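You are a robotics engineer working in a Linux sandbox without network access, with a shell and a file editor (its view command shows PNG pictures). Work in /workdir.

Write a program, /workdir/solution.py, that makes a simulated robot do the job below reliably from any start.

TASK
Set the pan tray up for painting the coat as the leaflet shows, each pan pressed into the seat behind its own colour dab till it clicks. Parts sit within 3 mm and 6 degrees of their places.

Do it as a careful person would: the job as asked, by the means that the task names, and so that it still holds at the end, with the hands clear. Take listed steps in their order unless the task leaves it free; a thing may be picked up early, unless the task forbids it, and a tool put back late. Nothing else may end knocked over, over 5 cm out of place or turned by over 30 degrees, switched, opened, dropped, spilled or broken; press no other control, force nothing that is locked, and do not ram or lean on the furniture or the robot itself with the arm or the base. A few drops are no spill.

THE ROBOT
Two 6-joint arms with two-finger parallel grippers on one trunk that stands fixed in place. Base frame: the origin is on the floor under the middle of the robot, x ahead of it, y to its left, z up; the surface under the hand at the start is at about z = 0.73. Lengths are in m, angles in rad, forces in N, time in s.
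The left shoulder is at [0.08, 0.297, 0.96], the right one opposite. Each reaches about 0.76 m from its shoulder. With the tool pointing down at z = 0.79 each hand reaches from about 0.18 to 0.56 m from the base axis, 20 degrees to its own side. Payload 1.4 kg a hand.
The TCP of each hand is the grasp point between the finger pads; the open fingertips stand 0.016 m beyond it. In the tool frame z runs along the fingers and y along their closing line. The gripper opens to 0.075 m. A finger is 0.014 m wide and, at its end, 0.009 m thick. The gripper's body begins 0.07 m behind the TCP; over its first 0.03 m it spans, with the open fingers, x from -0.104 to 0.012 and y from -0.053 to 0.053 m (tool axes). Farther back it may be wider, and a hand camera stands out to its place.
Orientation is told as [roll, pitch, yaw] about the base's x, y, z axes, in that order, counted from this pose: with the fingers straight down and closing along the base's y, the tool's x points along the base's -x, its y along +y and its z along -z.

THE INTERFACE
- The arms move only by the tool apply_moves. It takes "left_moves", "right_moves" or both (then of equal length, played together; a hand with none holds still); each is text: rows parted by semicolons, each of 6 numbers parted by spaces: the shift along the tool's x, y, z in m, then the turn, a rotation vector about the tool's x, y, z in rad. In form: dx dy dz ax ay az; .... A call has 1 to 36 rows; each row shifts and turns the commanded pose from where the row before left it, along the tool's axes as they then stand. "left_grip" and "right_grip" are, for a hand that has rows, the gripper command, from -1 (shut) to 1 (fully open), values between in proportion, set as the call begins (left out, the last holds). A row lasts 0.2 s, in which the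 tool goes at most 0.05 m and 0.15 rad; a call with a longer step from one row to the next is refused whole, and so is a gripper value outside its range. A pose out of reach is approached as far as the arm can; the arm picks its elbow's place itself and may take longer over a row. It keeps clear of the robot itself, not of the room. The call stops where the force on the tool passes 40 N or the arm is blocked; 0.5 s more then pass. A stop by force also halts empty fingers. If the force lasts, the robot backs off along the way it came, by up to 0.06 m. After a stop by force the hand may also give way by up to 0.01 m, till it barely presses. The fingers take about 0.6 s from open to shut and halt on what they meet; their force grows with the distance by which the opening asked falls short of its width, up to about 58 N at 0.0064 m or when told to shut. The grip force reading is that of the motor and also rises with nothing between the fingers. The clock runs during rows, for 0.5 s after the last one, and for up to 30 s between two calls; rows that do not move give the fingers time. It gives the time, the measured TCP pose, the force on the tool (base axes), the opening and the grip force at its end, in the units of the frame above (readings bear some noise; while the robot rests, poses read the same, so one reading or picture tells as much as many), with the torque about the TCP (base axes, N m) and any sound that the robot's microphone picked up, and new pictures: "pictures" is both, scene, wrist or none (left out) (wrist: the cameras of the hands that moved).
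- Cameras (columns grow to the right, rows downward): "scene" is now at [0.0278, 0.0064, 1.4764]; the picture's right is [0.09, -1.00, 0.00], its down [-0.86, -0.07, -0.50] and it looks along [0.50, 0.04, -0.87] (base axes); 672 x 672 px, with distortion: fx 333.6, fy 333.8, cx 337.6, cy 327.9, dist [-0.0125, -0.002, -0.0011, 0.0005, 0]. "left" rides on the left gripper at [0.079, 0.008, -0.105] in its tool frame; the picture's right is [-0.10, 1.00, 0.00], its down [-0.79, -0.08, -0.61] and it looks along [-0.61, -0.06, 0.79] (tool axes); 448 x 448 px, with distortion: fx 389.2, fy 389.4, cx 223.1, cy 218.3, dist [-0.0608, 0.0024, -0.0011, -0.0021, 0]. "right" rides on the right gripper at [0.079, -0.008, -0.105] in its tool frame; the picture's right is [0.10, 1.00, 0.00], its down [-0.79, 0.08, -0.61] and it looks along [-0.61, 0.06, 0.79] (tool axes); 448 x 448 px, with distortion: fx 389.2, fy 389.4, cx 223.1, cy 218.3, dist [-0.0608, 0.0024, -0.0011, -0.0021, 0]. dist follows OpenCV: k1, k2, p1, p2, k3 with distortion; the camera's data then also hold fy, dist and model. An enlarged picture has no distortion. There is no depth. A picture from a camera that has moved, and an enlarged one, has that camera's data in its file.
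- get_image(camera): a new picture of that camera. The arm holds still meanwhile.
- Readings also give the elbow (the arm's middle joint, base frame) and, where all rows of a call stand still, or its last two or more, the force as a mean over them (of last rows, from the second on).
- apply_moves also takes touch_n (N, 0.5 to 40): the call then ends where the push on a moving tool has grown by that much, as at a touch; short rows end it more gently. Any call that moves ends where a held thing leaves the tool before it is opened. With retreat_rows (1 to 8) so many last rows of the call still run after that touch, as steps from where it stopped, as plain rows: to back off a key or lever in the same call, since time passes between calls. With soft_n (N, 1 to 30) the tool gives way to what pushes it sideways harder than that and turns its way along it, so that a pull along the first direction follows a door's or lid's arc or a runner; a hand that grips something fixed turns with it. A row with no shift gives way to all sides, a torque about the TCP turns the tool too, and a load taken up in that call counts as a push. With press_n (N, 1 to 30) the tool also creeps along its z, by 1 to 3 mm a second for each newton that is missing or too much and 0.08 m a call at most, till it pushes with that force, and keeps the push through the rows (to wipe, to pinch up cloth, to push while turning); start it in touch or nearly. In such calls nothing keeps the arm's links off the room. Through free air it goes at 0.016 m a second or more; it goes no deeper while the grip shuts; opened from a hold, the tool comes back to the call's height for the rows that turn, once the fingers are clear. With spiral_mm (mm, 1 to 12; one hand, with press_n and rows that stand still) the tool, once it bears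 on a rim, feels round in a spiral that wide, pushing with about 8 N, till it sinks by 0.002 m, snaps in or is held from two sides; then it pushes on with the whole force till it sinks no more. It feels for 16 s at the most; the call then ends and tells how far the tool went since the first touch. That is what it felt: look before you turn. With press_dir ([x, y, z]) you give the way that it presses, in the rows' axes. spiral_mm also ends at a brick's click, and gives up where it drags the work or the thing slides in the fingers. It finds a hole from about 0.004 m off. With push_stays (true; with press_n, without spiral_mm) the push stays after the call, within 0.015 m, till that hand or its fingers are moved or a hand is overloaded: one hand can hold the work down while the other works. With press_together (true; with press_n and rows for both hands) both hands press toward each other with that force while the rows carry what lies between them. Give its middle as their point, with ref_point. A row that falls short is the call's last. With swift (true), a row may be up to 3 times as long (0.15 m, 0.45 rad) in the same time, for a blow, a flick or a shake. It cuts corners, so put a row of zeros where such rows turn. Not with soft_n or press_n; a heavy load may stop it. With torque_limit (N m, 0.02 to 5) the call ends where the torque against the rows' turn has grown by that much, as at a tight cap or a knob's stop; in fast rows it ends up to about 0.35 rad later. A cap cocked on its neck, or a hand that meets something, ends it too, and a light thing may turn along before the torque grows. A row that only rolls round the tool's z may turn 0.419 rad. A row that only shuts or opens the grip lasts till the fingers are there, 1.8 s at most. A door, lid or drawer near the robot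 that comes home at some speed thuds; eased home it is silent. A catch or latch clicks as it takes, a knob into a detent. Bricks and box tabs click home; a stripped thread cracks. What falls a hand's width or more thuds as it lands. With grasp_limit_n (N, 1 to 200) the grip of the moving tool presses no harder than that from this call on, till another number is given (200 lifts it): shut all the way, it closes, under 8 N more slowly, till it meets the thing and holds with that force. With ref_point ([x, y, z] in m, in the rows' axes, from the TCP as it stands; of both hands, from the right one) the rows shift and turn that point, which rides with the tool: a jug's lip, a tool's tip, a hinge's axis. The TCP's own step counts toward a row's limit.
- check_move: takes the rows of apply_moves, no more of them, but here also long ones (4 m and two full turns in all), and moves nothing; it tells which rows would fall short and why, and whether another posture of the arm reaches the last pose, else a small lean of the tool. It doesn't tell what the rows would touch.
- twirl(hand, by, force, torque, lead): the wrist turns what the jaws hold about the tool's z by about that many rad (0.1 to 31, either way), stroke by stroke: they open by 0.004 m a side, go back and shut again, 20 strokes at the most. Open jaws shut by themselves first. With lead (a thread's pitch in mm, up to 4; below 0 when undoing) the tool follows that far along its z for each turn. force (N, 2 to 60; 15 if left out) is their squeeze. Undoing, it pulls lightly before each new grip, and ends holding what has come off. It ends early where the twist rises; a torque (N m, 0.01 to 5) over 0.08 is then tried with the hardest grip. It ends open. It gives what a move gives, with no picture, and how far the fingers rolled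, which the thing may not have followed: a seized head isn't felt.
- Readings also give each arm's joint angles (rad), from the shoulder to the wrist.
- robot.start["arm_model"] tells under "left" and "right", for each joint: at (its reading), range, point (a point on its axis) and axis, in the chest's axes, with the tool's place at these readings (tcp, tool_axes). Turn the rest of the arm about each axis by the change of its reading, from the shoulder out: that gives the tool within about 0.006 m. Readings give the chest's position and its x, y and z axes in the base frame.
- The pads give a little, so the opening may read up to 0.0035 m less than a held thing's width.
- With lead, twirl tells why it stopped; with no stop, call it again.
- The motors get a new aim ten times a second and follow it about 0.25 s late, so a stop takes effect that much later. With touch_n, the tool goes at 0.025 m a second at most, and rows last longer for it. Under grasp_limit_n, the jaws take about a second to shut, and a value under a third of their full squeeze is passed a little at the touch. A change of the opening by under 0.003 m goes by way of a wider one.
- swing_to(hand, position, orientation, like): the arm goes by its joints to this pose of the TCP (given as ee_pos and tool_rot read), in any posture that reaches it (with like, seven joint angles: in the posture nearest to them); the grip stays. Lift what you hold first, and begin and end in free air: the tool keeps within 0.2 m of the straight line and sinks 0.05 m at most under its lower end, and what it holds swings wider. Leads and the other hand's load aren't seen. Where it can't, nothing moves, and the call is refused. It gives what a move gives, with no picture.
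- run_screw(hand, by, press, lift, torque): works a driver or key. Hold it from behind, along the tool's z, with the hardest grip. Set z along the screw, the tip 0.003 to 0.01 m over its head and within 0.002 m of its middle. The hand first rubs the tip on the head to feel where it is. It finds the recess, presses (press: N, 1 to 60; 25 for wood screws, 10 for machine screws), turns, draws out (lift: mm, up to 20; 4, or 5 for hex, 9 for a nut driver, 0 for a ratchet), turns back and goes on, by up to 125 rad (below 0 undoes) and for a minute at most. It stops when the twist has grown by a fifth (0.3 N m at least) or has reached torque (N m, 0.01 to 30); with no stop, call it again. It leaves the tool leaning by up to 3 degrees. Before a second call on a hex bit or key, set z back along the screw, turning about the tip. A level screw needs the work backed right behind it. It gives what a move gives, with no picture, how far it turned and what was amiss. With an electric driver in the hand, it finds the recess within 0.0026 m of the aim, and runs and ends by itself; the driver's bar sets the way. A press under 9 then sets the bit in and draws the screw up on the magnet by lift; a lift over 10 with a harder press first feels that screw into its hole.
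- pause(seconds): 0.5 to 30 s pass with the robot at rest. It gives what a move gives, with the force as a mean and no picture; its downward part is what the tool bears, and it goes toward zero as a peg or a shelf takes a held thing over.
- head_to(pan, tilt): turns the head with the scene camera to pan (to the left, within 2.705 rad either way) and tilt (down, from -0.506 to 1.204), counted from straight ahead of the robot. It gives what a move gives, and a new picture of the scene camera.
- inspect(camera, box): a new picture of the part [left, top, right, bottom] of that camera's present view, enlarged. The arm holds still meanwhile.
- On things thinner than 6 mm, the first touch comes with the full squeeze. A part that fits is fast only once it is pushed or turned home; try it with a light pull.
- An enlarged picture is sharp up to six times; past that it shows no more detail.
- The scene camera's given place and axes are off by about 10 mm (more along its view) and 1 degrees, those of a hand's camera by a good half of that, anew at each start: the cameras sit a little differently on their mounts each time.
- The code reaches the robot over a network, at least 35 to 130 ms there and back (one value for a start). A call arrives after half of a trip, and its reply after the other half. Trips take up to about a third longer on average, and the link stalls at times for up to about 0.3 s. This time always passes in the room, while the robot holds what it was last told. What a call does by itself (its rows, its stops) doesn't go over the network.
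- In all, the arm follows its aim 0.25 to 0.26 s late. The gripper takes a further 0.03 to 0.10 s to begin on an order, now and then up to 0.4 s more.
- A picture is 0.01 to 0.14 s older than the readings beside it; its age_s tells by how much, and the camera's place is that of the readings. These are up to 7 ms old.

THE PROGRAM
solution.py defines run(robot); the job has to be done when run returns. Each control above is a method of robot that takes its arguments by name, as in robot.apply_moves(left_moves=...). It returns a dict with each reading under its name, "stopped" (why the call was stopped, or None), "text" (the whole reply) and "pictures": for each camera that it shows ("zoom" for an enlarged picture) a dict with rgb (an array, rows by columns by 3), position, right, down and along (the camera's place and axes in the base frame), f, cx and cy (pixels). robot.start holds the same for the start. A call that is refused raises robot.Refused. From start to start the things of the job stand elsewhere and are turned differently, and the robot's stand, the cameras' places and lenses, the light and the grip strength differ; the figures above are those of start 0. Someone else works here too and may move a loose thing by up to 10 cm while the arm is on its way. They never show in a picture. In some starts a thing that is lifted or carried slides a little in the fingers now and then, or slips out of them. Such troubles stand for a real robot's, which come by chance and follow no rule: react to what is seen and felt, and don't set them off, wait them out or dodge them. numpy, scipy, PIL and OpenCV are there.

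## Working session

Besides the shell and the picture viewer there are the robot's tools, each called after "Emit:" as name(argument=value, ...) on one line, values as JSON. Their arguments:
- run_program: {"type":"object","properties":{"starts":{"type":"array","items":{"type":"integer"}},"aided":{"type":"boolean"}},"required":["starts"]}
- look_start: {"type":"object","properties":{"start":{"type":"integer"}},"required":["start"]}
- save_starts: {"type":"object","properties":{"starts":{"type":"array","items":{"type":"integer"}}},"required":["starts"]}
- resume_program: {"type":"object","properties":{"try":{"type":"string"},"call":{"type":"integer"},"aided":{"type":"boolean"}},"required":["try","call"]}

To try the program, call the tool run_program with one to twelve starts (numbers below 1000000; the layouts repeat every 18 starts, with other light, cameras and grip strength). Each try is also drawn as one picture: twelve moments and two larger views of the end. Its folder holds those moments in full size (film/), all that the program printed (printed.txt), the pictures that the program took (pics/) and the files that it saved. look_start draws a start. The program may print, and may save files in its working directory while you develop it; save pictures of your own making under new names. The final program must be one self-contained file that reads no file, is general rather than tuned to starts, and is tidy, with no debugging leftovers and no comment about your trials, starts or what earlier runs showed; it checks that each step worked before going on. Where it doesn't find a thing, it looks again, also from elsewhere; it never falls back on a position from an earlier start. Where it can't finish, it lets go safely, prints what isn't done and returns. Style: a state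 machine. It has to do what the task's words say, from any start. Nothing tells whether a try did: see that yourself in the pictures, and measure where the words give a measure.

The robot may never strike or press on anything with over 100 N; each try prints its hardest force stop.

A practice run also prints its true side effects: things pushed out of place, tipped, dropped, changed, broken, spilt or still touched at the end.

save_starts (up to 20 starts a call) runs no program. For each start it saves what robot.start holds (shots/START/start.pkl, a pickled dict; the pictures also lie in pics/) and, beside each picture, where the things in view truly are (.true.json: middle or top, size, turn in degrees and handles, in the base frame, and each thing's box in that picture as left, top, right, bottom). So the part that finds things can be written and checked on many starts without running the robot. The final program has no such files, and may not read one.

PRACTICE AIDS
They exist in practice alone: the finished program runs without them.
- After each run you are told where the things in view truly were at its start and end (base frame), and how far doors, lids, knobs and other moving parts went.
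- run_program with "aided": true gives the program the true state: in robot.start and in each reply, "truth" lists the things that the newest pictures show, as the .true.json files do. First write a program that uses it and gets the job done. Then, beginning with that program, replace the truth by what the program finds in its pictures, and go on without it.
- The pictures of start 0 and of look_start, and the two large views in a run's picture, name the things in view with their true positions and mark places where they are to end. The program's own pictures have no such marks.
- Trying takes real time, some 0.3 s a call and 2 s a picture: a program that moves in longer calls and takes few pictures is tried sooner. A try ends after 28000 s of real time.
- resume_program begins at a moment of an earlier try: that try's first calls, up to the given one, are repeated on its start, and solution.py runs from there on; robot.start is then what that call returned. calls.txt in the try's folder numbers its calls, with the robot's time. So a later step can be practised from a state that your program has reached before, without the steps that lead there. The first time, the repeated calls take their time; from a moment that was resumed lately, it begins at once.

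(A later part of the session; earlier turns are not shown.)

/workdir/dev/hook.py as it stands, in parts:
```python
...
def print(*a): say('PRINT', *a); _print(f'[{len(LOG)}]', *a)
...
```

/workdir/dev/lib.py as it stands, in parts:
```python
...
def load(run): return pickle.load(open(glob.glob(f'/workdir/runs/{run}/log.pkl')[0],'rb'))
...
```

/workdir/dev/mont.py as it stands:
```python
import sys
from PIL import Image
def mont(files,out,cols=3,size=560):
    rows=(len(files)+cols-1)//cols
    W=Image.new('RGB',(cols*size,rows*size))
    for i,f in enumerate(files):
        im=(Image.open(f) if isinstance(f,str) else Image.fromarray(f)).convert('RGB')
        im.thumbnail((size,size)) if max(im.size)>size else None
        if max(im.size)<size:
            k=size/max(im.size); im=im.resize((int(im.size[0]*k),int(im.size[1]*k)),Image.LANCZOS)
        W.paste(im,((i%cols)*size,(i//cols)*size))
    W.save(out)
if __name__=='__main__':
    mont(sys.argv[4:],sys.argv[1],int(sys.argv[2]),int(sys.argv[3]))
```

```bash
cd /workdir/dev; awk -F'[][ ]' '$2>=245 && $2<=335' ../runs/029_start130/trace.txt | grep -v "feel" | cut -c1-150; python3 - <<'EOF'
from lib import *
from collections import Counter
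D=load('029_start130')
print(D['log'][276][2].keys(),D['log'][275][2].keys())
print(D['log'][276][2]['text'][:600]);print(D['log'][275][2]['text'][:600])
c=Counter()
for d in sorted(glob.glob('/workdir/runs/02[5-9]_*')):
    try: D=load(d.split('/')[-1])
    except Exception: continue
    for n,a,r in D['log']:
        if r.get('heard') or 'heard' in r.get('text',''): c[n,str(r.get('heard'))]+=1
print(c)
EOF
```

```text
[246 t387.5]   bearing 0.92 d [-0.6 -0.7  0.5  0.4  0.1  0.4] off [-1.5 -0.6  7.2  0.3  1.1  0.3] lead [0.8 2.1 3. ]
[258 t399.9]   sink 12 miss [ 2.  -0.8  1.8] lead [ -7.6   5.3 -18.5] Fz 3.1
[259 t399.9]   bearing 0.93 d [-0.1 -0.2  1.   0.  -0.1 -0.2] off [ 3.4 -1.1  2.5 -0.2 -2.2 -0.1] lead [ -7.6   5.3 -18.5]
[260 t402.1]   pressed: clicked False eased False
[261 t402.1]   bearing 0.92 d [-0.2 -0.4 -0.5  0.1 -0.   0.1] off [ 4.4 -1.5  3.1 -0.2 -2.4 -0.1] lead [-2.6  0.9 -4.7]
[263 t403.4]   bearing 0.91 d [-0.1 -0.6 -0.   0.1 -0.  -0.1] off [ 3.4 -1.5  2.7 -0.1 -1.8 -0.1] lead [-3.9  1.3 -4.8]
[265 t404.9]   bearing 0.90 d [ 0.3  1.3 -0.2 -0.1  0.   0.1] off [ 3.3 -1.5  2.8 -0.1 -1.6 -0.1] lead [-4.9  3.6 -5.3]
[267 t406.3]   bearing 0.92 d [ 0.  -1.1 -0.1 -0.1 -0.1 -0.3] off [ 1.7 -1.5  2.5 -0.2 -0.9 -0.4] lead [-4.9  3.4 -5. ]
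[269 t407.7]   bearing 0.92 d [-0.3 -0.2  0.3  0.1  0.1  0.2] off [ 1.2 -1.5  3.   0.2 -0.3 -0.2] lead [-5.3  4.5 -5.3]
[271 t409.0]   bearing 0.92 d [-0.2 -0.3 -0.1  0.  -0.  -0. ] off [ 1.1 -1.5  3.  -0.3 -0.1 -0.1] lead [-5.6  5.2 -5.1]
[273 t410.3]   bearing 0.93 d [ 0.  -0.5 -0.1  0.1 -0.  -0. ] off [ 1.1 -1.4  3.  -0.4 -0.1 -0.1] lead [-5.8  5.8 -5.1]
[275 t411.7]   bearing 0.93 d [ 0.2  1.8  0.4 -0.2  0.4  0.2] off [-0.6 -0.2  1.5 -0.2  0.5  0.1] lead [-4.4  7.6 -3.2]
[277 t413.2]   bearing 0.92 d [-0.1 -1.6 -0.3  0.  -0.3 -0.1] off [ 0.   0.1 -0.7 -0.2 -0.   0.2] lead [-3.8  5.8 -3. ]
[278 t415.8]   eased: True lead [-1.2  3.1 -2.8]
[285 t422.8]   sink 7 miss [ 0.7 -0.  -1.2] lead [ -2.1   4.1 -19.5] Fz 3.7
[286 t424.1]   pressed: clicked False eased True
[290 t428.3]   bearing 0.95 d [ 0.6  1.2 -0.7  0.1  0.   0.2] 
[290 t428.3]   check 0.90 off [-0.7 -0.2 -1.2  0.2  0.8 -0.1] home False
[292 t431.3]   bearing 0.97 d [-0.4 -1.5  0.6 -0.4 -0.3 -0.6] 
[308 t448.9]   sink 14 miss [-0.2 -0.3 -2. ] lead [  2.1   0.4 -23.4] Fz 9.0
[308 t448.9] PRINT pan 1 of the front row: it does not click, and is to be set in anew
[311 t453.1]   secure pan 1 of the front row catches 5 clicked 5
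[311 t453.1] == pan 1 of the front row at [555.  78. 756.] tilt 0: left c8.0 w24/38 lean 20,20 slack 25,25 
[313 t454.9]   bearing 0.96 d [ 0.2  1.7 -0.4  0.3  0.3  0.5] 
[313 t454.9]   spot 0.93 d [ 0.2  1.7 -0.4  0.3  0.3  0.5] err [ -1.7 -10.6  -0.7   0.6  -0.6  -2.9]
[316 t458.5]   bearing 0.93 d [-0.6 -2.1  0.9  0.1 -0.1 -0.1] 
[316 t458.5]   spot 0.86 d [-0.6 -2.1  0.9  0.1 -0.1 -0.1] err [ -2.7 -12.9   0.2   0.8  -0.8  -3. ]
[319 t463.7]   MOVE {} F [1.7, -0.6, -0.8] w 0.0227  heard: pop
[322 t465.9]   bearing 0.92 d [ 0.5  1.5 -0.1 -0.1  0.1  0.2] off [ 0.7  1.  18.6 -0.5 -0.3  0.2] lead [0. 0. 0.]
[325 t469.8]   bearing 0.92 d [ 0.1  0.6 -0.  -0.2  0.1  0. ] off [ 0.7  0.1  8.2  0.   0.2 -0.2] lead [-2.4  1.1 -6.6]
[331 t477.1]   MOVE {} F [1.5, -0.1, -1.2] w 0.0227  heard: snap
[331 t477.1]   sink 6 miss [ 0.   0.1 -1.2] lead [ -1.6   0.6 -11.2] Fz -1.2
[332 t478.1]   pressed: clicked True eased False
[335 t480.9]   bearing 0.95 d [-0.1 -0.6 -0.5  0.2  0.  -0. ] 
[335 t480.9]   check 0.89 off [-0.3 -0.3 -1.4 -0.2  0.5  0.2] home True
[335 t480.9]   choose
dict_keys(['stopped', 'text', 'taken', 'pictures']) dict_keys(['stopped', 'text', 'time_s', 'left_ee_pos', 'left_tool_rot', 'left_contact_force', 'left_ft_torque', 'left_width', 'left_finger_force', 'left_joint angles', 'left_elbow', 'right_ee_pos', 'right_tool_rot', 'right_contact_force', 'right_ft_torque', 'right_width', 'right_finger_force', 'right_joint angles', 'right_elbow', "left joints allow a turn about the tool's z of", 'chest position', 'chest axes', 'head pan, tilt', 'pictures'])
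taken
time_s: 413.2
left_ee_pos: [0.5478, 0.0899, 0.7727]
left_tool_rot: [-0.01, -0.331, 0.04]
left_contact_force: [-0.2, -0.8, -0.8]
left_ft_torque: [0.1, -0.07, 0.0]
left_width: 0.0226
left_finger_force: 56.2
left_joint angles: [0.414, 1.089, 0.0, 0.991, 0.756, 1.703, 0.431]
left_elbow: [0.2921, 0.1988, 1.0805]
right_ee_pos: [0.2229, -0.4445, 0.9782]
right_tool_rot: [-0.002, 0.023, 0.0]
right_contact_force: [-0.3, 0.2, 0.1]
right_ft_torque: [-0.08, 0.02, -0.05]
right_width: 0.0052
right_finger_force: 0.1
right_joint angles: [-0.6, -0.058, 0.0, 1.894, 1.325, 1.585, -0.6]
right_elbow: [0.0633, -0.30
Counter({('apply_moves', 'snap'): 372, ('apply_moves', 'pop'): 24})
```

```bash
cd /workdir; grep -c "does not click" runs/02[3-9]_*/trace.txt | grep -v ":0"; for r in runs/02[5-9]_*; do awk -v r=${r##*/} '/== /{name=$4" "$5" "$8} /heard: pop|secure|does not click/{print r, name, "|", substr($0,1,12), substr($0,index($0,"]")+1,200)}' $r/trace.txt; done | sed 's/MOVE {} F \[[^]]*\]//' | cut -c1-150
```

```text
runs/029_start130/trace.txt:2
027_start100 pan 1 front | [277 t412.5]    MOVE {'left_grip': 0.22666666666666657} F [0.8, -0.2, 1.6] w 0.0465  heard: pop
027_start100 pan 1 front | [292 t433.9]    secure pan 1 of the front row catches 6 clicked 6
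027_start101 pan 2 back | [78 t150.2]     secure pan 2 of the back row catches 2 clicked 2
027_start101 pan 3 back | [126 t208.1]    secure pan 3 of the back row catches 3 clicked 3
027_start101 pan 3 front | [257 t371.1]    MOVE {'left_grip': -0.264} F [-1.5, 1.3, 0.4] w 0.0275  heard: pop
027_start101 pan 3 front | [281 t396.0]    secure pan 3 of the front row catches 7 clicked 8
027_start101 pan 3 front | [292 t409.0]    secure pan 2 of the front row catches 8 clicked 8
027_start101 pan 4 front | [335 t461.9]    secure pan 4 of the front row catches 9 clicked 9
027_start105 pan 4 back | [134 t218.5]    secure pan 4 of the back row catches 4 clicked 4
027_start105 pan 5 back | [219 t371.3]    secure pan 5 of the back row catches 5 clicked 5
027_start106 pan 1 back | [54 t105.2]     secure pan 1 of the back row catches 1 clicked 1
027_start108 pan 5 back | [168 t285.3]    MOVE {'right_grip': -0.264} F [1.2, 0.8, 1.7] w 0.0277  heard: pop
027_start108 pan 5 back | [186 t304.6]    secure pan 5 of the back row catches 4 clicked 5
027_start108 pan 5 back | [199 t328.7]    secure pan 4 of the back row catches 5 clicked 5
027_start14 pan 5 back | [144 t245.9]    MOVE {'left_grip': -0.264} F [0.0, -0.3, 1.7] w 0.0276  heard: pop
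027_start14 pan 5 back | [168 t272.4]    secure pan 5 of the back row catches 4 clicked 5
027_start14 pan 5 back | [180 t287.6]    secure pan 4 of the back row catches 5 clicked 5
028_start109 pan 3 back | [276 t444.7]    secure pan 3 of the back row catches 3 clicked 3
028_start109 pan 5 back | [361 t573.4]     w 0.0274  heard: pop
028_start109 pan 5 back | [372 t584.8]    secure pan 5 of the back row catches 5 clicked 5
028_start109 pan 5 front | [578 t894.6]     w 0.0275  heard: pop
028_start109 pan 5 front | [589 t907.1]    secure pan 5 of the front row catches 10 clicked 10
028_start111 pan 3 back | [102 t180.8]    secure pan 3 of the back row catches 3 clicked 3
028_start111 pan 4 back | [128 t217.0]    MOVE {'left_grip': -0.264} F [-1.3, 0.6, 2.5] w 0.0277  heard: pop
028_start111 pan 4 back | [140 t230.8]    secure pan 4 of the back row catches 4 clicked 4
028_start111 pan 5 back | [166 t267.4]    MOVE {'left_grip': -0.264} F [-1.9, 0.8, 0.7] w 0.0275  heard: pop
028_start111 pan 5 back | [190 t295.7]    secure pan 5 of the back row catches 4 clicked 5
028_start111 pan 5 back | [201 t310.7]    secure pan 4 of the back row catches 5 clicked 5
028_start111 pan 4 front | [326 t480.2]    secure pan 4 of the front row catches 9 clicked 9
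028_start111 pan 5 front | [369 t537.6]    secure pan 5 of the front row catches 10 clicked 10
028_start114 pan 5 front | [329 t512.2]    MOVE {'left_grip': -0.264} F [-0.7, 0.8, 0.5] w 0.0278  heard: pop
028_start114 pan 5 front | [352 t538.5]    secure pan 5 of the front row catches 9 clicked 10
028_start114 pan 5 front | [362 t550.4]    secure pan 4 of the front row catches 10 clicked 10
028_start116 pan 5 back | [276 t437.8]     w 0.0276  heard: pop
028_start116 pan 5 back | [290 t452.1]    secure pan 5 of the back row catches 5 clicked 5
028_start118 pan 4 back | [146 t245.6]     w 0.0279  heard: pop
028_start118 pan 4 back | [158 t258.3]    secure pan 4 of the back row catches 4 clicked 4
028_start118 pan 4 front | [410 t617.6]    MOVE {'left_grip': -0.264} F [-1.3, 0.8, -0.4] w 0.0277  heard: pop
028_start118 pan 4 front | [428 t637.9]    secure pan 4 of the front row catches 8 clicked 9
028_start118 pan 4 front | [438 t655.4]    secure pan 3 of the front row catches 9 clicked 9
028_start119 pan 2 back | [65 t126.9]     MOVE {'left_grip': -0.264} F [1.5, -0.5, 2.9] w 0.0278  heard: pop
028_start119 pan 2 back | [80 t144.5]     secure pan 2 of the back row catches 2 clicked 2
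029_start126 pan 5 back | [172 t279.4]     w 0.0276  heard: pop
029_start126 pan 5 back | [182 t290.2]    secure pan 5 of the back row catches 5 clicked 5
029_start127 pan 3 back | [240 t402.7]    secure pan 3 of the back row catches 3 clicked 3
029_start127 pan 5 back | [329 t526.2]    MOVE {'right_grip': -0.21066666666666667} F [1.1, 1.7, 2.2] w 0.0296  heard: pop
029_start127 pan 5 back | [330 t528.0]     w 0.0296  heard: pop
029_start127 pan 5 back | [341 t540.1]    secure pan 5 of the back row catches 4 clicked 5
029_start127 pan 5 back | [354 t567.2]    secure pan 4 of the back row catches 5 clicked 5
029_start127 pan 2 front | [410 t634.6]     w 0.0327  heard: pop
029_start127 pan 2 front | [461 t685.1]    secure pan 1 of the front row catches 7 clicked 7
029_start127 pan 5 front | [569 t844.1]     w 0.0277  heard: pop
029_start127 pan 5 front | [580 t857.4]    secure pan 5 of the front row catches 10 clicked 10
029_start130 pan 5 back | [211 t339.9]     w 0.0275  heard: pop
029_start130 pan 5 back | [227 t357.2]    secure pan 5 of the back row catches 5 clicked 5
029_start130 pan 1 front | [308 t448.9]  PRINT pan 1 of the front row: it does not click, and is to be set in anew
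029_start130 pan 1 front | [311 t453.1]    secure pan 1 of the front row catches 5 clicked 5
029_start130 pan 1 front | [319 t463.7]     w 0.0227  heard: pop
029_start130 pan 1 front | [358 t516.8]    secure pan 5 of the back row catches 5 clicked 6
029_start130 pan 1 front | [380 t541.2]    secure pan 4 of the back row catches 5 clicked 6
029_start130 pan 1 front | [401 t577.4]    secure pan 3 of the back row catches 5 clicked 6
029_start130 pan 1 front | [426 t605.9]    secure pan 2 of the back row catches 5 clicked 6
029_start130 pan 1 front | [442 t623.5]  PRINT pan 2 of the back row: it does not click, and is to be set in anew
029_start130 pan 1 front | [444 t626.7]    secure pan 1 of the back row catches 5 clicked 5
029_start130 pan 2 front | [545 t812.3]    secure pan 2 of the front row catches 6 clicked 6
029_start130 pan 4 front | [640 t941.2]     w 0.0225  heard: pop
029_start130 pan 4 front | [661 t965.8]    secure pan 4 of the front row catches 8 clicked 8
029_start131 pan 5 front | [308 t431.1]    MOVE {'left_grip': -0.264} F [-1.9, 1.4, 1.5] w 0.0278  heard: pop
029_start131 pan 5 front | [332 t457.8]    secure pan 5 of the front row catches 9 clicked 10
029_start131 pan 5 front | [343 t476.1]    secure pan 4 of the front row catches 10 clicked 10
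029_start132 pan 5 front | [316 t452.3]    MOVE {'left_grip': -0.264} F [-2.0, 1.5, 2.9] w 0.0277  heard: pop
029_start132 pan 5 front | [317 t454.1]     w 0.0277  heard: pop
029_start132 pan 5 front | [329 t468.4]    secure pan 5 of the front row catches 9 clicked 10
029_start132 pan 5 front | [343 t484.9]    secure pan 4 of the front row catches 10 clicked 10awk: fatal: cannot open file `runs/026_start14/trace.txt' for reading: No such file or directory
```

```bash
cd /workdir; for r in runs/02[7-9]_*; do awk -v r=${r##*/} '/== /{name=$4" "$5" "$8; e=0} /pressed: clicked False eased False/{e=1} /bearing/{if(e){p2=p1;p1=substr($1,2)" z"; n=split(substr($0,index($0,"off [")+5,22),a," "); p1=p1 a[3]}} /heard: snap/{if(e && name ~ /pan/) print r,name,p2,p1,"snap",$1; e=0}' $r/trace.txt; done
```

```text
027_start100 pan 1 back 61 z1.7 63 z1.1 snap [65
027_start100 pan 4 back 189 z0.5 191 z-0.1 snap [193
027_start101 pan 2 back 67 z0.98 69 z0.99 snap [76
027_start101 pan 3 back 113 z0.9 115 z0.9 snap [124
027_start101 pan 4 front 327 z0.9 329 z0.9 snap [333
027_start102 pan 4 back 165 z1.6 167 z0.3 snap [169
027_start103 pan 1 back 53 z3.1 55 z1.6 snap [57
027_start104 pan 5 back 177 z2.1 179 z0.7 snap [180
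027_start104 pan 1 front 230 z4. 232 z2.4 snap [238
027_start105 pan 4 back 126 z0.9 128 z0.9 snap [132
027_start105 pan 5 back 210 z0.9 212 z0.9 snap [217
027_start105 pan 3 front 304 z5. 306 z2.7 snap [312
027_start106 pan 1 back 42 z0.95 44 z0.97 snap [52
027_start106 pan 4 back 190 z2.7 192 z2.8 snap [193
027_start106 pan 2 front 341 z3.4 343 z1.8 snap [344
027_start107 pan 2 back 80 z3.2 82 z1.6 snap [85
027_start107 pan 4 front 432 z2.5 434 z2.6 snap [435
027_start107 pan 5 front 492 z2.4 494 z0.9 snap [497
027_start108 pan 4 front 374 z2.9 376 z1.9 snap [377
028_start109 pan 1 back 120 z1.6 122 z0.1 snap [124
028_start109 pan 3 back 264 z0.9 266 z0.9 snap [274
028_start110 pan 4 front 273 z2.4 275 z1.1 snap [278
028_start111 pan 3 back 95 z0.98 97 z0.97 snap [100
028_start111 pan 4 front 315 z0.9 317 z0.9 snap [324
028_start111 pan 5 front 360 z0.9 362 z0.9 snap [367
028_start113 pan 4 back 136 z1.7 138 z1. snap [141
028_start114 pan 1 front  181 z1. snap [182
028_start114 pan 4 front 299 z1.7 301 z-0.4 snap [303
028_start115 pan 5 back 171 z5. 173 z3.6 snap [174
028_start116 pan 4 back 201 z2.6 203 z2. snap [204
028_start116 pan 3 front 414 z2. 416 z0.6 snap [418
028_start117 pan 3 back 109 z2.4 111 z0.7 snap [113
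028_start117 pan 5 back 196 z1.3 198 z0.4 snap [199
028_start118 pan 5 back 239 z0.4 241 z-0.6 snap [242
028_start118 pan 3 front 359 z2.7 361 z1.4 snap [362
028_start118 pan 4 front 404 z2.2 406 z0.3 snap [409
028_start123 pan 1 back 79 z2. 81 z0.8 snap [83
029_start124 pan 2 back 93 z2.3 95 z0.5 snap [97
029_start124 pan 4 back 208 z2. 210 z0.2 snap [212
029_start125 pan 2 back 77 z1.1 79 z-0.4 snap [83
029_start127 pan 3 back 228 z0.9 230 z0.9 snap [238
029_start127 pan 2 front 439 z2.4 441 z1.1 snap [445
029_start128 pan 5 front 281 z2.3 283 z2.4 snap [284
029_start130 pan 2 front 533 z0.9 535 z0.9 snap [543
029_start130 pan 3 front 584 z2.5 586 z0.8 snap [587
029_start130 pan 4 front 634 z3. 636 z1.9 snap [637
029_start130 pan 5 front 740 z2.4 742 z0.4 snap [744
029_start132 pan 1 front 204 z1.3 206 z0.5 snap [207
029_start134 pan 3 back 103 z2.5 105 z1.8 snap [106
029_start134 pan 4 back 197 z2.3 199 z1. snap [201
029_start134 pan 4 front 422 z2.3 424 z1.9 snap [426
029_start135 pan 3 back 138 z2.5 140 z0.5 snap [142
029_start135 pan 4 back 215 z2.1 217 z1. snap [218
029_start135 pan 1 front 293 z3.3 295 z1.6 snap [301
```

```bash
cd /workdir; sed -n 8,24p runs/029_start129/trace.txt | cut -c1-170; sed -n 20,50p runs/029_start129/calls.txt | cut -c1-150; cp solution.py /tmp/sol_029.py
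```

```text
[12 t60.1] == pan 1 of the back row at [572. 360. 745.] tilt 0: left c14.0 w24/38 lean 30,30 slack 56,52 
[14 t66.5]   spot 0.93 d [-1.3 -0.3  0.7  0.2  1.2 -0. ] err [-13.2 -15.9   1.    0.5  -0.8   0.9]
[16 t68.3]   spot 0.81 d [-0.1 -0.1 -0.  -0.1  0.  -0. ] err [-13.2 -15.7   0.9   0.4  -0.8   0.9]
[21 t73.6]   feel 0.80 w 22.5 grip-plan [-0.2 -0.1  0.1 -0.2 -1.1  0. ]
[23 t77.2]   feel 0.89 w 22.5 grip-plan [-0.7 -0.3  2.1 -0.2  2.   0. ]
[23 t77.2]   bearing 0.95 d [-0.2  0.1  0.6 -0.5  0.3  0.2] off [ 1.7 -0.4 25.4 -0.4  2.7 -0.5] lead [0. 0. 0.]
[26 t79.7]   feel 0.79 w 22.5 grip-plan [-0.5 -0.3  2.  -0.2  2.1  0. ]
[26 t79.7]   bearing 0.89 d [-0.1  0.4 -0.1 -0.2  0.1 -0. ] off [-0.2 -0.1  7.9 -0.1  0.   0.2] lead [ 1.2 -0.   7.2]
[40 t94.2]   MOVE {} F [-5.2, 1.5, 4.8] w 0.0225  heard: snap
[40 t94.2]   sink 14 miss [ 0.5  0.1 -2.2] lead [ -3.8  -0.8 -11.7] Fz 4.8
[41 t95.2]   pressed: clicked True eased False
[45 t99.7]   bearing 0.96 d [-0.6 -1.9  0.4  0.2 -0.1 -0.1] 
[45 t99.7]   check 0.95 off [ 1.5 -0.1 -1.4  0.6  1.7  0.5] home True
[45 t99.7] == pan 2 of the back row at [410. 256. 745.] tilt 0: left c14.8 w24/38 lean 30,30 slack 35,41 
[47 t104.1]   spot 0.96 d [ 1.4  0.4  2.5 -0.1  0.6 -0. ] err [-11.6 -14.3   3.7  -0.1  -0.9   0.9]
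[50 t107.4]   spot 0.84 d [ 0.1  0.7  0.6  0.   0.1 -0. ] err [-11.1 -13.8   4.4  -0.1  -0.8   0.9]
[56 t113.7]   feel 0.87 w 22.9 grip-plan [-0.2 -0.2  0.2 -0.3 -1.1 -0.1]
20 73.6 s apply_moves
21 73.7 s get_image
22 77.2 s apply_moves
23 77.3 s get_image
24 78.7 s apply_moves
25 79.7 s apply_moves
26 79.7 s get_image
27 81.6 s apply_moves
28 82.6 s apply_moves
29 83.6 s apply_moves
30 84.5 s apply_moves
31 85.5 s apply_moves
32 86.5 s apply_moves
33 87.4 s apply_moves
34 88.4 s apply_moves
35 89.4 s apply_moves
36 90.3 s apply_moves
37 91.3 s apply_moves
38 92.3 s apply_moves
39 93.2 s apply_moves
40 94.2 s apply_moves
41 95.2 s apply_moves
42 97.0 s apply_moves
43 98.8 s apply_moves
44 99.7 s apply_moves
45 99.8 s get_image
46 104.1 s apply_moves
47 104.2 s get_image
48 106.5 s apply_moves
49 107.4 s apply_moves
50 107.5 s get_image
```

```bash
cd /workdir; cat > solution.py <<'EOF'
import time
def run(robot):
    def show(tag, r): print(tag, r.get('time_s'), r.get('left_ee_pos'), r.get('left_contact_force'), r.get('heard'), r.get('stopped'))
    show('start', robot.start)
    r = robot.apply_moves(left_moves="0 0 0 0 0 0", press_n=9, press_dir=[0.5, 0, 0.866], push_stays=True); show('press', r)
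    print(r['text'][-400:])
    time.sleep(6)
    show('pause', robot.pause(seconds=0.5))
    show('pause', robot.pause(seconds=2))
EOF
```

```text
(no output)
```

Emit:
resume_program(try="029_start129", call=30)

```text
start 129: the program ran to its end; ended at 95 s after 3 calls; force stops 0; side effects: pal white is still touched; picture: runs/030_start129/film.png
truly, at the start (base frame, m): steel dipper middle [0.633, -0.122, 0.753], turned 88.0 degrees; mixing dish middle [0.358, -0.127, 0.744], turned 162.0 degrees; black brush rest middle [0.569, -0.309, 0.742], turned -178.0 degrees; blue sable brush middle [0.426, -0.172, 0.751], turned -180.0 degrees; yellow sable brush middle [0.486, -0.172, 0.751], turned -180.0 degrees; olive green pan middle [0.42, 0.385, 0.745], turned -90.0 degrees; ultramarine blue pan middle [0.42, 0.327, 0.745], turned -90.0 degrees; lemon yellow pan middle [0.42, 0.269, 0.745], turned -90.0 degrees; crimson red pan middle [0.495, 0.385, 0.745], turned -90.0 degrees; chestnut orange pan middle [0.478, 0.331, 0.745], turned -11.0 degrees; rose pink pan middle [0.495, 0.269, 0.745], turned -90.0 degrees; white pan middle [0.582, 0.373, 0.745], turned -134.0 degrees; black pan middle [0.57, 0.327, 0.745], turned -90.0 degrees; violet pan middle [0.57, 0.269, 0.745], turned -90.0 degrees; umber brown pan middle [0.645, 0.385, 0.745], turned -90.0 degrees; pan tray work mat middle [0.54, 0.08, 0.742], turned -90.0 degrees
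truly, at the end (base frame, m): steel dipper middle [0.633, -0.122, 0.753], turned 88.0 degrees; steel dipper middle [0.702, -0.243, 0.753], turned -10.0 degrees; mixing dish middle [0.358, -0.127, 0.744], turned 162.0 degrees; black brush rest middle [0.569, -0.309, 0.742], turned -178.0 degrees; blue sable brush middle [0.426, -0.172, 0.751], turned -180.0 degrees; yellow sable brush middle [0.486, -0.172, 0.751], turned -180.0 degrees; olive green pan middle [0.42, 0.385, 0.745], turned -90.0 degrees; ultramarine blue pan middle [0.42, 0.327, 0.745], turned -90.0 degrees; lemon yellow pan middle [0.42, 0.269, 0.745], turned -90.0 degrees; crimson red pan middle [0.495, 0.385, 0.745], turned -90.0 degrees; chestnut orange pan middle [0.478, 0.331, 0.745], turned -11.0 degrees; rose pink pan middle [0.495, 0.269, 0.745], turned -90.0 degrees; white pan middle [0.618, 0.188, 0.756], turned -90.0 degrees; black pan middle [0.57, 0.327, 0.745], turned -90.0 degrees; violet pan middle [0.57, 0.269, 0.745], turned -90.0 degrees; umber brown pan middle [0.645, 0.385, 0.745], turned -90.0 degrees
start 84.3 [0.608, 0.1886, 0.7789] [-2.1, 1.1, -0.5] None None
press 85.1 [0.6081, 0.1897, 0.7749] [6.9, -1.5, -1.3] None None
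 [0.6, -0.9, -0.2]
right_ft_torque: [-0.04, -0.03, 0.01]
right_width: 0.075
right_finger_force: 0.2
right_joint angles: [-0.583, -0.063, 0.0, 1.864, 1.372, 1.55, -0.559]
right_elbow: [0.0637, -0.3007, 1.2226]
left joints allow a turn about the tool's z of: [2.269, -1.92]
chest position: [0.0002, 0.0, 0.96]
chest axes: [[1.0, 0.0, 0.0], [0.0, 1.0, 0.0], [0.0, 0.0, 1.0]]
head pan, tilt: [0.0, 1.052]
pause 92.1 [0.6074, 0.1887, 0.77] [-4.4, 1.2, 4.4] snap None
pause 94.7 [0.6074, 0.1887, 0.77] [-3.0, 1.5, 4.7] None None
```

```bash
cd /workdir; cat > solution.py <<'EOF'
import time
def run(robot):
    def show(tag, r): print(tag, r.get('time_s'), r.get('left_ee_pos'), r.get('left_contact_force'), r.get('heard'), r.get('stopped'), r['text'][:30])
    r = robot.apply_moves(left_moves="0 0 0 0 0 0", press_n=9, press_dir=[0.5, 0, 0.866], push_stays=True); show('press', r)
    time.sleep(6)
    show('image', robot.get_image(camera='left'))
    time.sleep(1.5)
    show('move', robot.apply_moves(right_moves="0 0 0 0 0 0"))
    r = robot.apply_moves(left_moves="0 0 0 0 0 0", pictures='wrist'); show('move', r)
    print({k: {a: b for a, b in v.items() if a != 'rgb'} for k, v in r['pictures'].items()})
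EOF
```

```text
(no output)
```

Emit:
resume_program(try="029_start129", call=30)

```text
start 129: the program ran to its end; ended at 94 s after 4 calls; force stops 0; side effects: pal white is still touched; picture: runs/031_start129/film.png
truly, at the start (base frame, m): steel dipper middle [0.633, -0.122, 0.753], turned 88.0 degrees; mixing dish middle [0.358, -0.127, 0.744], turned 162.0 degrees; black brush rest middle [0.569, -0.309, 0.742], turned -178.0 degrees; blue sable brush middle [0.426, -0.172, 0.751], turned -180.0 degrees; yellow sable brush middle [0.486, -0.172, 0.751], turned -180.0 degrees; olive green pan middle [0.42, 0.385, 0.745], turned -90.0 degrees; ultramarine blue pan middle [0.42, 0.327, 0.745], turned -90.0 degrees; lemon yellow pan middle [0.42, 0.269, 0.745], turned -90.0 degrees; crimson red pan middle [0.495, 0.385, 0.745], turned -90.0 degrees; chestnut orange pan middle [0.478, 0.331, 0.745], turned -11.0 degrees; rose pink pan middle [0.495, 0.269, 0.745], turned -90.0 degrees; white pan middle [0.582, 0.373, 0.745], turned -134.0 degrees; black pan middle [0.57, 0.327, 0.745], turned -90.0 degrees; violet pan middle [0.57, 0.269, 0.745], turned -90.0 degrees; umber brown pan middle [0.645, 0.385, 0.745], turned -90.0 degrees; pan tray work mat middle [0.54, 0.08, 0.742], turned -90.0 degrees
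truly, at the end (base frame, m): steel dipper middle [0.633, -0.122, 0.753], turned 88.0 degrees; steel dipper middle [0.702, -0.243, 0.753], turned -10.0 degrees; mixing dish middle [0.358, -0.127, 0.744], turned 162.0 degrees; black brush rest middle [0.569, -0.309, 0.742], turned -178.0 degrees; blue sable brush middle [0.426, -0.172, 0.751], turned -180.0 degrees; yellow sable brush middle [0.486, -0.172, 0.751], turned -180.0 degrees; olive green pan middle [0.42, 0.385, 0.745], turned -90.0 degrees; ultramarine blue pan middle [0.42, 0.327, 0.745], turned -90.0 degrees; lemon yellow pan middle [0.42, 0.269, 0.745], turned -90.0 degrees; chestnut orange pan middle [0.478, 0.331, 0.745], turned -11.0 degrees; rose pink pan middle [0.495, 0.269, 0.745], turned -90.0 degrees; white pan middle [0.618, 0.188, 0.756], turned -90.0 degrees; black pan middle [0.57, 0.327, 0.745], turned -90.0 degrees; violet pan middle [0.57, 0.269, 0.745], turned -90.0 degrees; umber brown pan middle [0.645, 0.385, 0.745], turned -90.0 degrees; pan tray middle [0.55, 0.08, 0.755], turned -90.0 degrees
press 85.1 [0.6081, 0.1897, 0.7749] [6.9, -1.5, -1.3] None None time_s: 85.1
left_ee_pos: [0.6
image None None None None None taken
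move 93.4 [0.6072, 0.1886, 0.7699] [-4.3, 1.8, 4.5] None None time_s: 93.4
left_ee_pos: [0.6
move 94.2 [0.6072, 0.1886, 0.7699] [-4.5, 0.1, 4.5] None None time_s: 94.2
left_ee_pos: [0.6
{'left': {'position': array([0.4867, 0.1986, 0.8193]), 'right': array([0.1086, 0.9925, 0.0563]), 'down': array([ 0.3605, -0.092 ,  0.9283]), 'along': array([ 0.9265, -0.0806, -0.3677]), 'f': 389.2, 'cx': 223.1, 'cy': 218.3, 'fy': 389.4, 'dist': array([-0.0608,  0.0024, -0.0011, -0.0021,  0.    ]), 'model': 'radial', 'age_s': 0.047}}
```

```bash
cd /workdir; ls; wc -l src/*; cat src/p5*.py
```

```text
__pycache__
build.sh
dev
pics
runs
shots
solution.py
src
start0
  222 src/p1_geometry.py
  121 src/p2_shapes.py
  267 src/p3_vision.py
  320 src/p4_world.py
  247 src/p5_arm.py
  169 src/p6_plan.py
  513 src/p7_job.py
 1859 total


# ---------------------------------------------------------------------------------- the arms

SHOULDER, WRIST, LONGEST = np.array([60.0, 300, 960]), np.array([-44, 0, -166.3]), 508.0
CAMERA = np.array([79.0, 8, -105])
DOWN = np.diag([-1.0, 1, -1])
OPEN = 75.0
STILL = "0 0 0 0 0 0"


class Trouble(Exception):
    """A step did not work."""


def posture(side, T):
    """For a tool pose, or a stack: the arm's swing, its wrist's place out and up, and the wrist's angles."""
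    x, y, z = np.moveaxis(T[..., :3, :3], -2, 0)
    wrist = T[..., :3, 3] + T[..., :3, :3] @ WRIST - SHOULDER * (1, side, 1)
    swing = np.arctan2(wrist[..., 1:2], wrist[..., :1])
    ahead, aside = np.cos(swing) * x + np.sin(swing) * y, np.cos(swing) * y - np.sin(swing) * x
    pitch = np.arctan2(ahead[..., 2:], z[..., 2:]) % (2 * np.pi)
    first = np.cos(pitch) * ahead - np.sin(pitch) * z
    return np.concatenate([swing, norm(wrist[..., :2], axis=-1, keepdims=True) - 20 - 74 * np.sin(pitch),
                           wrist[..., 2:] - 74 * np.cos(pitch), pitch, -np.arcsin(aside[..., 2:].clip(-1, 1)),
                           np.arctan2(-first[..., 1:2], first[..., :1])], -1)


def tools_in(side, postures):
    """The tool poses of a stack of postures."""
    swing, out, up, pitch, yaw, roll = postures.T
    radius = out + 20 + 74 * np.sin(pitch)
    T = np.tile(np.eye(4), (len(postures), 1, 1))
    T[:, :3, :3] = (Rotation.from_euler("ZYX", np.c_[swing, pitch, yaw])
                    * Rotation.from_rotvec(np.outer(roll, Z))).as_matrix()
    T[:, :3, 3] = (np.c_[radius * np.cos(swing), radius * np.sin(swing), up + 74 * np.cos(pitch)]
                   + SHOULDER * (1, side, 1) - T[:, :3, :3] @ WRIST)
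    return T


def slack(postures):
    """How far postures are from the arm's nearest limit, in degrees or, for its stretch, in mm."""
    swing, out, up, pitch, yaw, roll = np.moveaxis(postures, -1, 0)
    stretch = np.hypot(out, up)
    bend = np.arccos(((stretch ** 2 - 264 ** 2 - 252.2 ** 2) / (2 * 264 * 252.2)).clip(-1, 1))
    shoulder = np.arctan2(out, up) - np.arctan2(252.2 * np.sin(bend), 264 + 252.2 * np.cos(bend))
    elbow = bend + 0.24
    left = [1.9 - abs(swing), 1.5 + shoulder, 3.0 - elbow, 1.53 - abs(pitch - shoulder - elbow),
            1.53 - abs(yaw), 2.05 - abs(roll)]
    return np.minimum(np.degrees(np.min(left, axis=0)), LONGEST - stretch)


def hand_cloud(opening):
    """Points over the hand in the tool frame, each with the room that it asks for."""
    points = []
    for z in (16, 12, 8, 3, -3, -9, -15, -24, -34, -45, -57, -70):
        back, thick = np.interp(-z, (-16, -8, 15, 70), (-7, -9, -28, -80)), np.interp(-z, (15, 70), (9, 29))
        points += [(x, side * (opening / 2 + out), z, max(0, -z / 20)) for side in (1, -1) for out in (0, thick)
                   for x in np.linspace(back, 7 if z > 10 else 8.5, 4)]
    points += [(x, y, z, 9) for z, half in ((-72, 53), (-105, 70)) for y in np.linspace(-half, half, 7)
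               for x in np.linspace(-102, 10, 6) if z > -100 or x in (-102, 10)]
    points += [(83, y, -110, 20) for y in (-8, 8)] + [(x, 0, -112, 22) for x in (30, 55)] + [(*WRIST, 50)]
    return np.array(points, float)


def clearance(obstacles, poses, cloud, enough):
    """For each of a stack of poses, how far the cloud that it carries stays from the obstacles, up to enough."""
    points = (poses[:, :3, :3] @ cloud[:, :3].T + poses[:, :3, 3:]).transpose(1, 2, 0).astype(np.float32)
    low, high = points.min(2) - cloud[:, 3] - enough, points.max(2) + cloud[:, 3] + enough
    least = np.full(len(poses), float(enough))
    for T, half, is_round in obstacles:
        extent = abs(T[:3, :3]) @ half
        near = ((low.T < T[:3, 3] + extent) & (high.T > T[:3, 3] - extent)).all(1)
        if near.any():
            back = inv(T).astype(np.float32)
            local = abs(np.tensordot(back[:3, :3], points[:, near], 1) + back[:3, 3, None, None])
            if is_round:
                local[0], local[1] = np.hypot(local[0], local[1]), 0
            beyond = local - np.float32(half)[:, None, None]
            distance = np.sqrt((beyond.clip(0) ** 2).sum(0)) + beyond.max(0).clip(None, 0)
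            least = np.minimum(least, (distance - cloud[near, 3:]).min(0))
    return least


class Arm:
    """One arm, with what its camera has taught about where the hand truly is."""

    def __init__(self, name, start, call):
        self.name, self.call = name, call
        self.side = 1 if name == "left" else -1
        self.fixes = []                     # (posture, shift and turn from the read wrist to the true one)
        self.clarity = 0.87                 # the share of the tray's edges that its camera makes out as a rule
        self.opening = OPEN                 # as last ordered
        self.lead = np.zeros(6)             # how far small moves have put the command ahead of the tool
        self.note(start)
        told = inv(self.read) @ View(start["pictures"][name]).told
        self.mount = pose(CAMERA * (1, self.side, 1), told[:3, :3])
        self.rest = pose((220, 450 * self.side, 980), DOWN)

    def note(self, reply):
        turn = Rotation.from_euler("xyz", reply[self.name + "_tool_rot"]).as_matrix()
        self.read = pose(1000 * np.array(reply[self.name + "_ee_pos"]), turn @ DOWN)
        self.width = 1000 * reply[self.name + "_width"]
        self.reply = reply

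    def apart(self, T):
        """How far the arm's posture at a pose, or at each of a stack, is from that of each fix."""
        here, known = (np.reshape(postures, (-1, 6)) / (1, 250, 250, 1, 1, 2)
                       for postures in (posture(self.side, T), [fix[0] for fix in self.fixes]))
        return cdist(here, known).reshape(T.shape[:-2] + (len(known),))

    def error(self, T):
        if not self.fixes:
            return np.zeros(6)
        weights = 1 / (self.apart(T) ** 2 + 0.02 ** 2) ** 2
        return weights / weights.sum(-1, keepdims=True) @ [fix[1] for fix in self.fixes]

    @property
    def tool(self):
        return self.true_for(self.read)

    def true_for(self, reading):
        return moved(reading @ pose(WRIST), self.error(reading)) @ pose(-WRIST)

    def reading_for(self, T, rounds=3):
        reading = T
        for _ in range(rounds):
            reading = moved(T @ pose(WRIST), -self.error(reading)) @ pose(-WRIST)
        return reading

    def learn(self, tool):
        """Notes where the tool truly is now."""
        self.fixes = [fix for fix, apart in zip(self.fixes, self.apart(self.read)) if apart > 0.15]
        self.fixes.append((posture(self.side, self.read), gap(self.read @ pose(WRIST), tool @ pose(WRIST))))

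    def leeway(self, tools):
        """How far true tool poses are from the arm's limits, and the camera from looking at the robot's plate."""
        tools = self.reading_for(tools, 1)
        return np.minimum(slack(posture(self.side, tools)), (tools @ self.mount)[..., 0, 3] - ROBOT_FRONT + 4)

    def within_reach(self, T):
        """A tool pose, drawn in so far that the elbow stays bent: a straight arm misreads its force."""
        swing, out, up = posture(self.side, self.reading_for(T))[:3]
        excess = max(out - np.sqrt((LONGEST + 2) ** 2 - up ** 2), 0)
        return pose(-excess * np.array([np.cos(swing), np.sin(swing), 0])) @ T

    def order(self, rows, opening=None):
        orders = {self.name + "_moves": ";".join(rows)}
        if opening is not None:
            orders[self.name + "_grip"] = float(2 * min(opening / OPEN, 1) - 1)
            self.opening = opening
        self.note(self.call("apply_moves", **orders))
        return self.reply

    def rows_through(self, readings, stride):
        rows, here = [], self.read
        for there in readings:
            step = gap(pose(), inv(here) @ there)
            count = int(max(norm(step[:3]) / stride, norm(step[3:]) / 7)) + 1
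            for k in range(count):
                shift = pose(turn=-step[3:] * k / count)[:3, :3] @ step[:3] / count
                rows.append(" ".join(f"{value:.6f}" for value in np.r_[shift / 1000, np.radians(step[3:] / count)]))
            here = there
        return rows

    def follow(self, path, stride=35, opening=None):
        """Takes the tool through a list of true poses."""
        rows = self.rows_through([self.reading_for(self.within_reach(T)) for T in path], stride)
        self.lead = np.zeros(6)
        for first in range(0, len(rows), 35):
            if self.order(rows[first:first + 35] + [STILL], opening)["stopped"]:
                raise Trouble(f"the {self.name} arm was stopped: {self.reply['stopped']}")
            opening = None

    def nudge(self, by):
        """A small move. What the soft joints leave undone of it adds to the command's lead."""
        aim, lead = self.within_reach(moved(self.tool, by)), self.lead
        self.follow([aim], 10)
        self.lead = lead + gap(self.tool, aim)

    def relax(self, left):
        """Takes the command's lead back till so much is left, so that the hand bears on little."""
        lead = norm(self.lead[:3])
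        if lead > left + 2:
            self.nudge((left / lead - 1) * self.lead)

    def lift(self, height):
        """Draws the hand straight up."""
        self.follow([moved(self.tool, np.r_[Z * height - self.lead[:3], -self.lead[3:]])], 8)

    def steer(self, T, across, upright):
        """Takes the tool to a nearby pose, mends what the joints' friction leaves undone, and tells if it got there."""
        for step in range(14):
            miss = gap(self.tool, T)
            if norm(miss[:2]) < across and abs(miss[2]) < upright and norm(miss[3:]) < 1.2:
                return True
            if norm(self.lead[:3]) > 18:
                break
            self.nudge(miss * (0.55 if norm(miss[:3]) < 5 else 0.9))
            across, upright = across + 0.03 * step, upright + 0.03 * step
        return norm(gap(self.tool, T)[:3]) < 4

    def attain(self, T, across, upright):
        if not self.steer(T, across, upright):
            raise Trouble(f"the {self.name} hand does not get to its aim")

    def sink(self, T, lead, force):
        """Lowers the tool along the plumb line of a pose till something clicks or bears it."""
        for _ in range(30):
            bears = -self.lead[2] > lead or self.reply[self.name + "_contact_force"][2] > force
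            if bears or "snap" in str(self.reply.get("heard")):
                return
            by = 0.55 * gap(self.tool, T)
            by[2] = -2.0 if self.lead[2] > -9 else -3.0
            self.nudge(by)

    def grip(self, opening):
        self.order([STILL], opening)

    def route(self, goal, obstacles, cloud, margin):
        """The lowest way that keeps a cloud of points clear, to a pose at or above a goal."""
        start, aim = self.read, self.reading_for(goal)
        ends = posture(self.side, np.array([start, aim]))
        turn = np.degrees(abs(ends[1] - ends[0])[[0, 3, 4, 5]].max())
        part = np.linspace(0, 1, int(max(norm(gap(start, aim)[:3]) / 22, turn / 6)) + 2)
        slope = start[2, 3] + part * (aim[2, 3] - start[2, 3])
        best = None
        for lift, pull in itertools.product(range(0, 161, 8), (0, 60, -50, 130)):
            postures = np.linspace(*ends, len(part))
            postures[:, 1] -= pull * np.sin(np.pi * part)
            postures[:, 2] += np.maximum(slope, slope.min() + lift) - tools_in(self.side, postures)[:, 2, 3]
            postures[:, 1] = np.minimum(postures[:, 1], np.sqrt(LONGEST ** 2 - postures[:, 2] ** 2))
            path = np.array([self.true_for(T) for T in tools_in(self.side, postures)])
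            room = min(clearance(obstacles, path, cloud, margin).min(), margin + 2 + 2 * slack(postures)[1:].min())
            if best is None or room > best[0] + 1:
                best = room, list(path)
            if room >= margin:
                break
        room, path = best
        if room < 0:
            raise Trouble(f"the {self.name} arm has no free way")
        lower = np.array([raised(goal, height) for height in np.linspace(path[-1][2, 3] - goal[2, 3], 0, 20)])
        clear = np.cumprod(clearance(obstacles, lower, cloud, margin) >= room).sum()
        return path + list(lower[1:clear][-1:])

    def see(self):
        return View(self.call("get_image", camera=self.name)["pictures"][self.name], self.tool @ self.mount)
```

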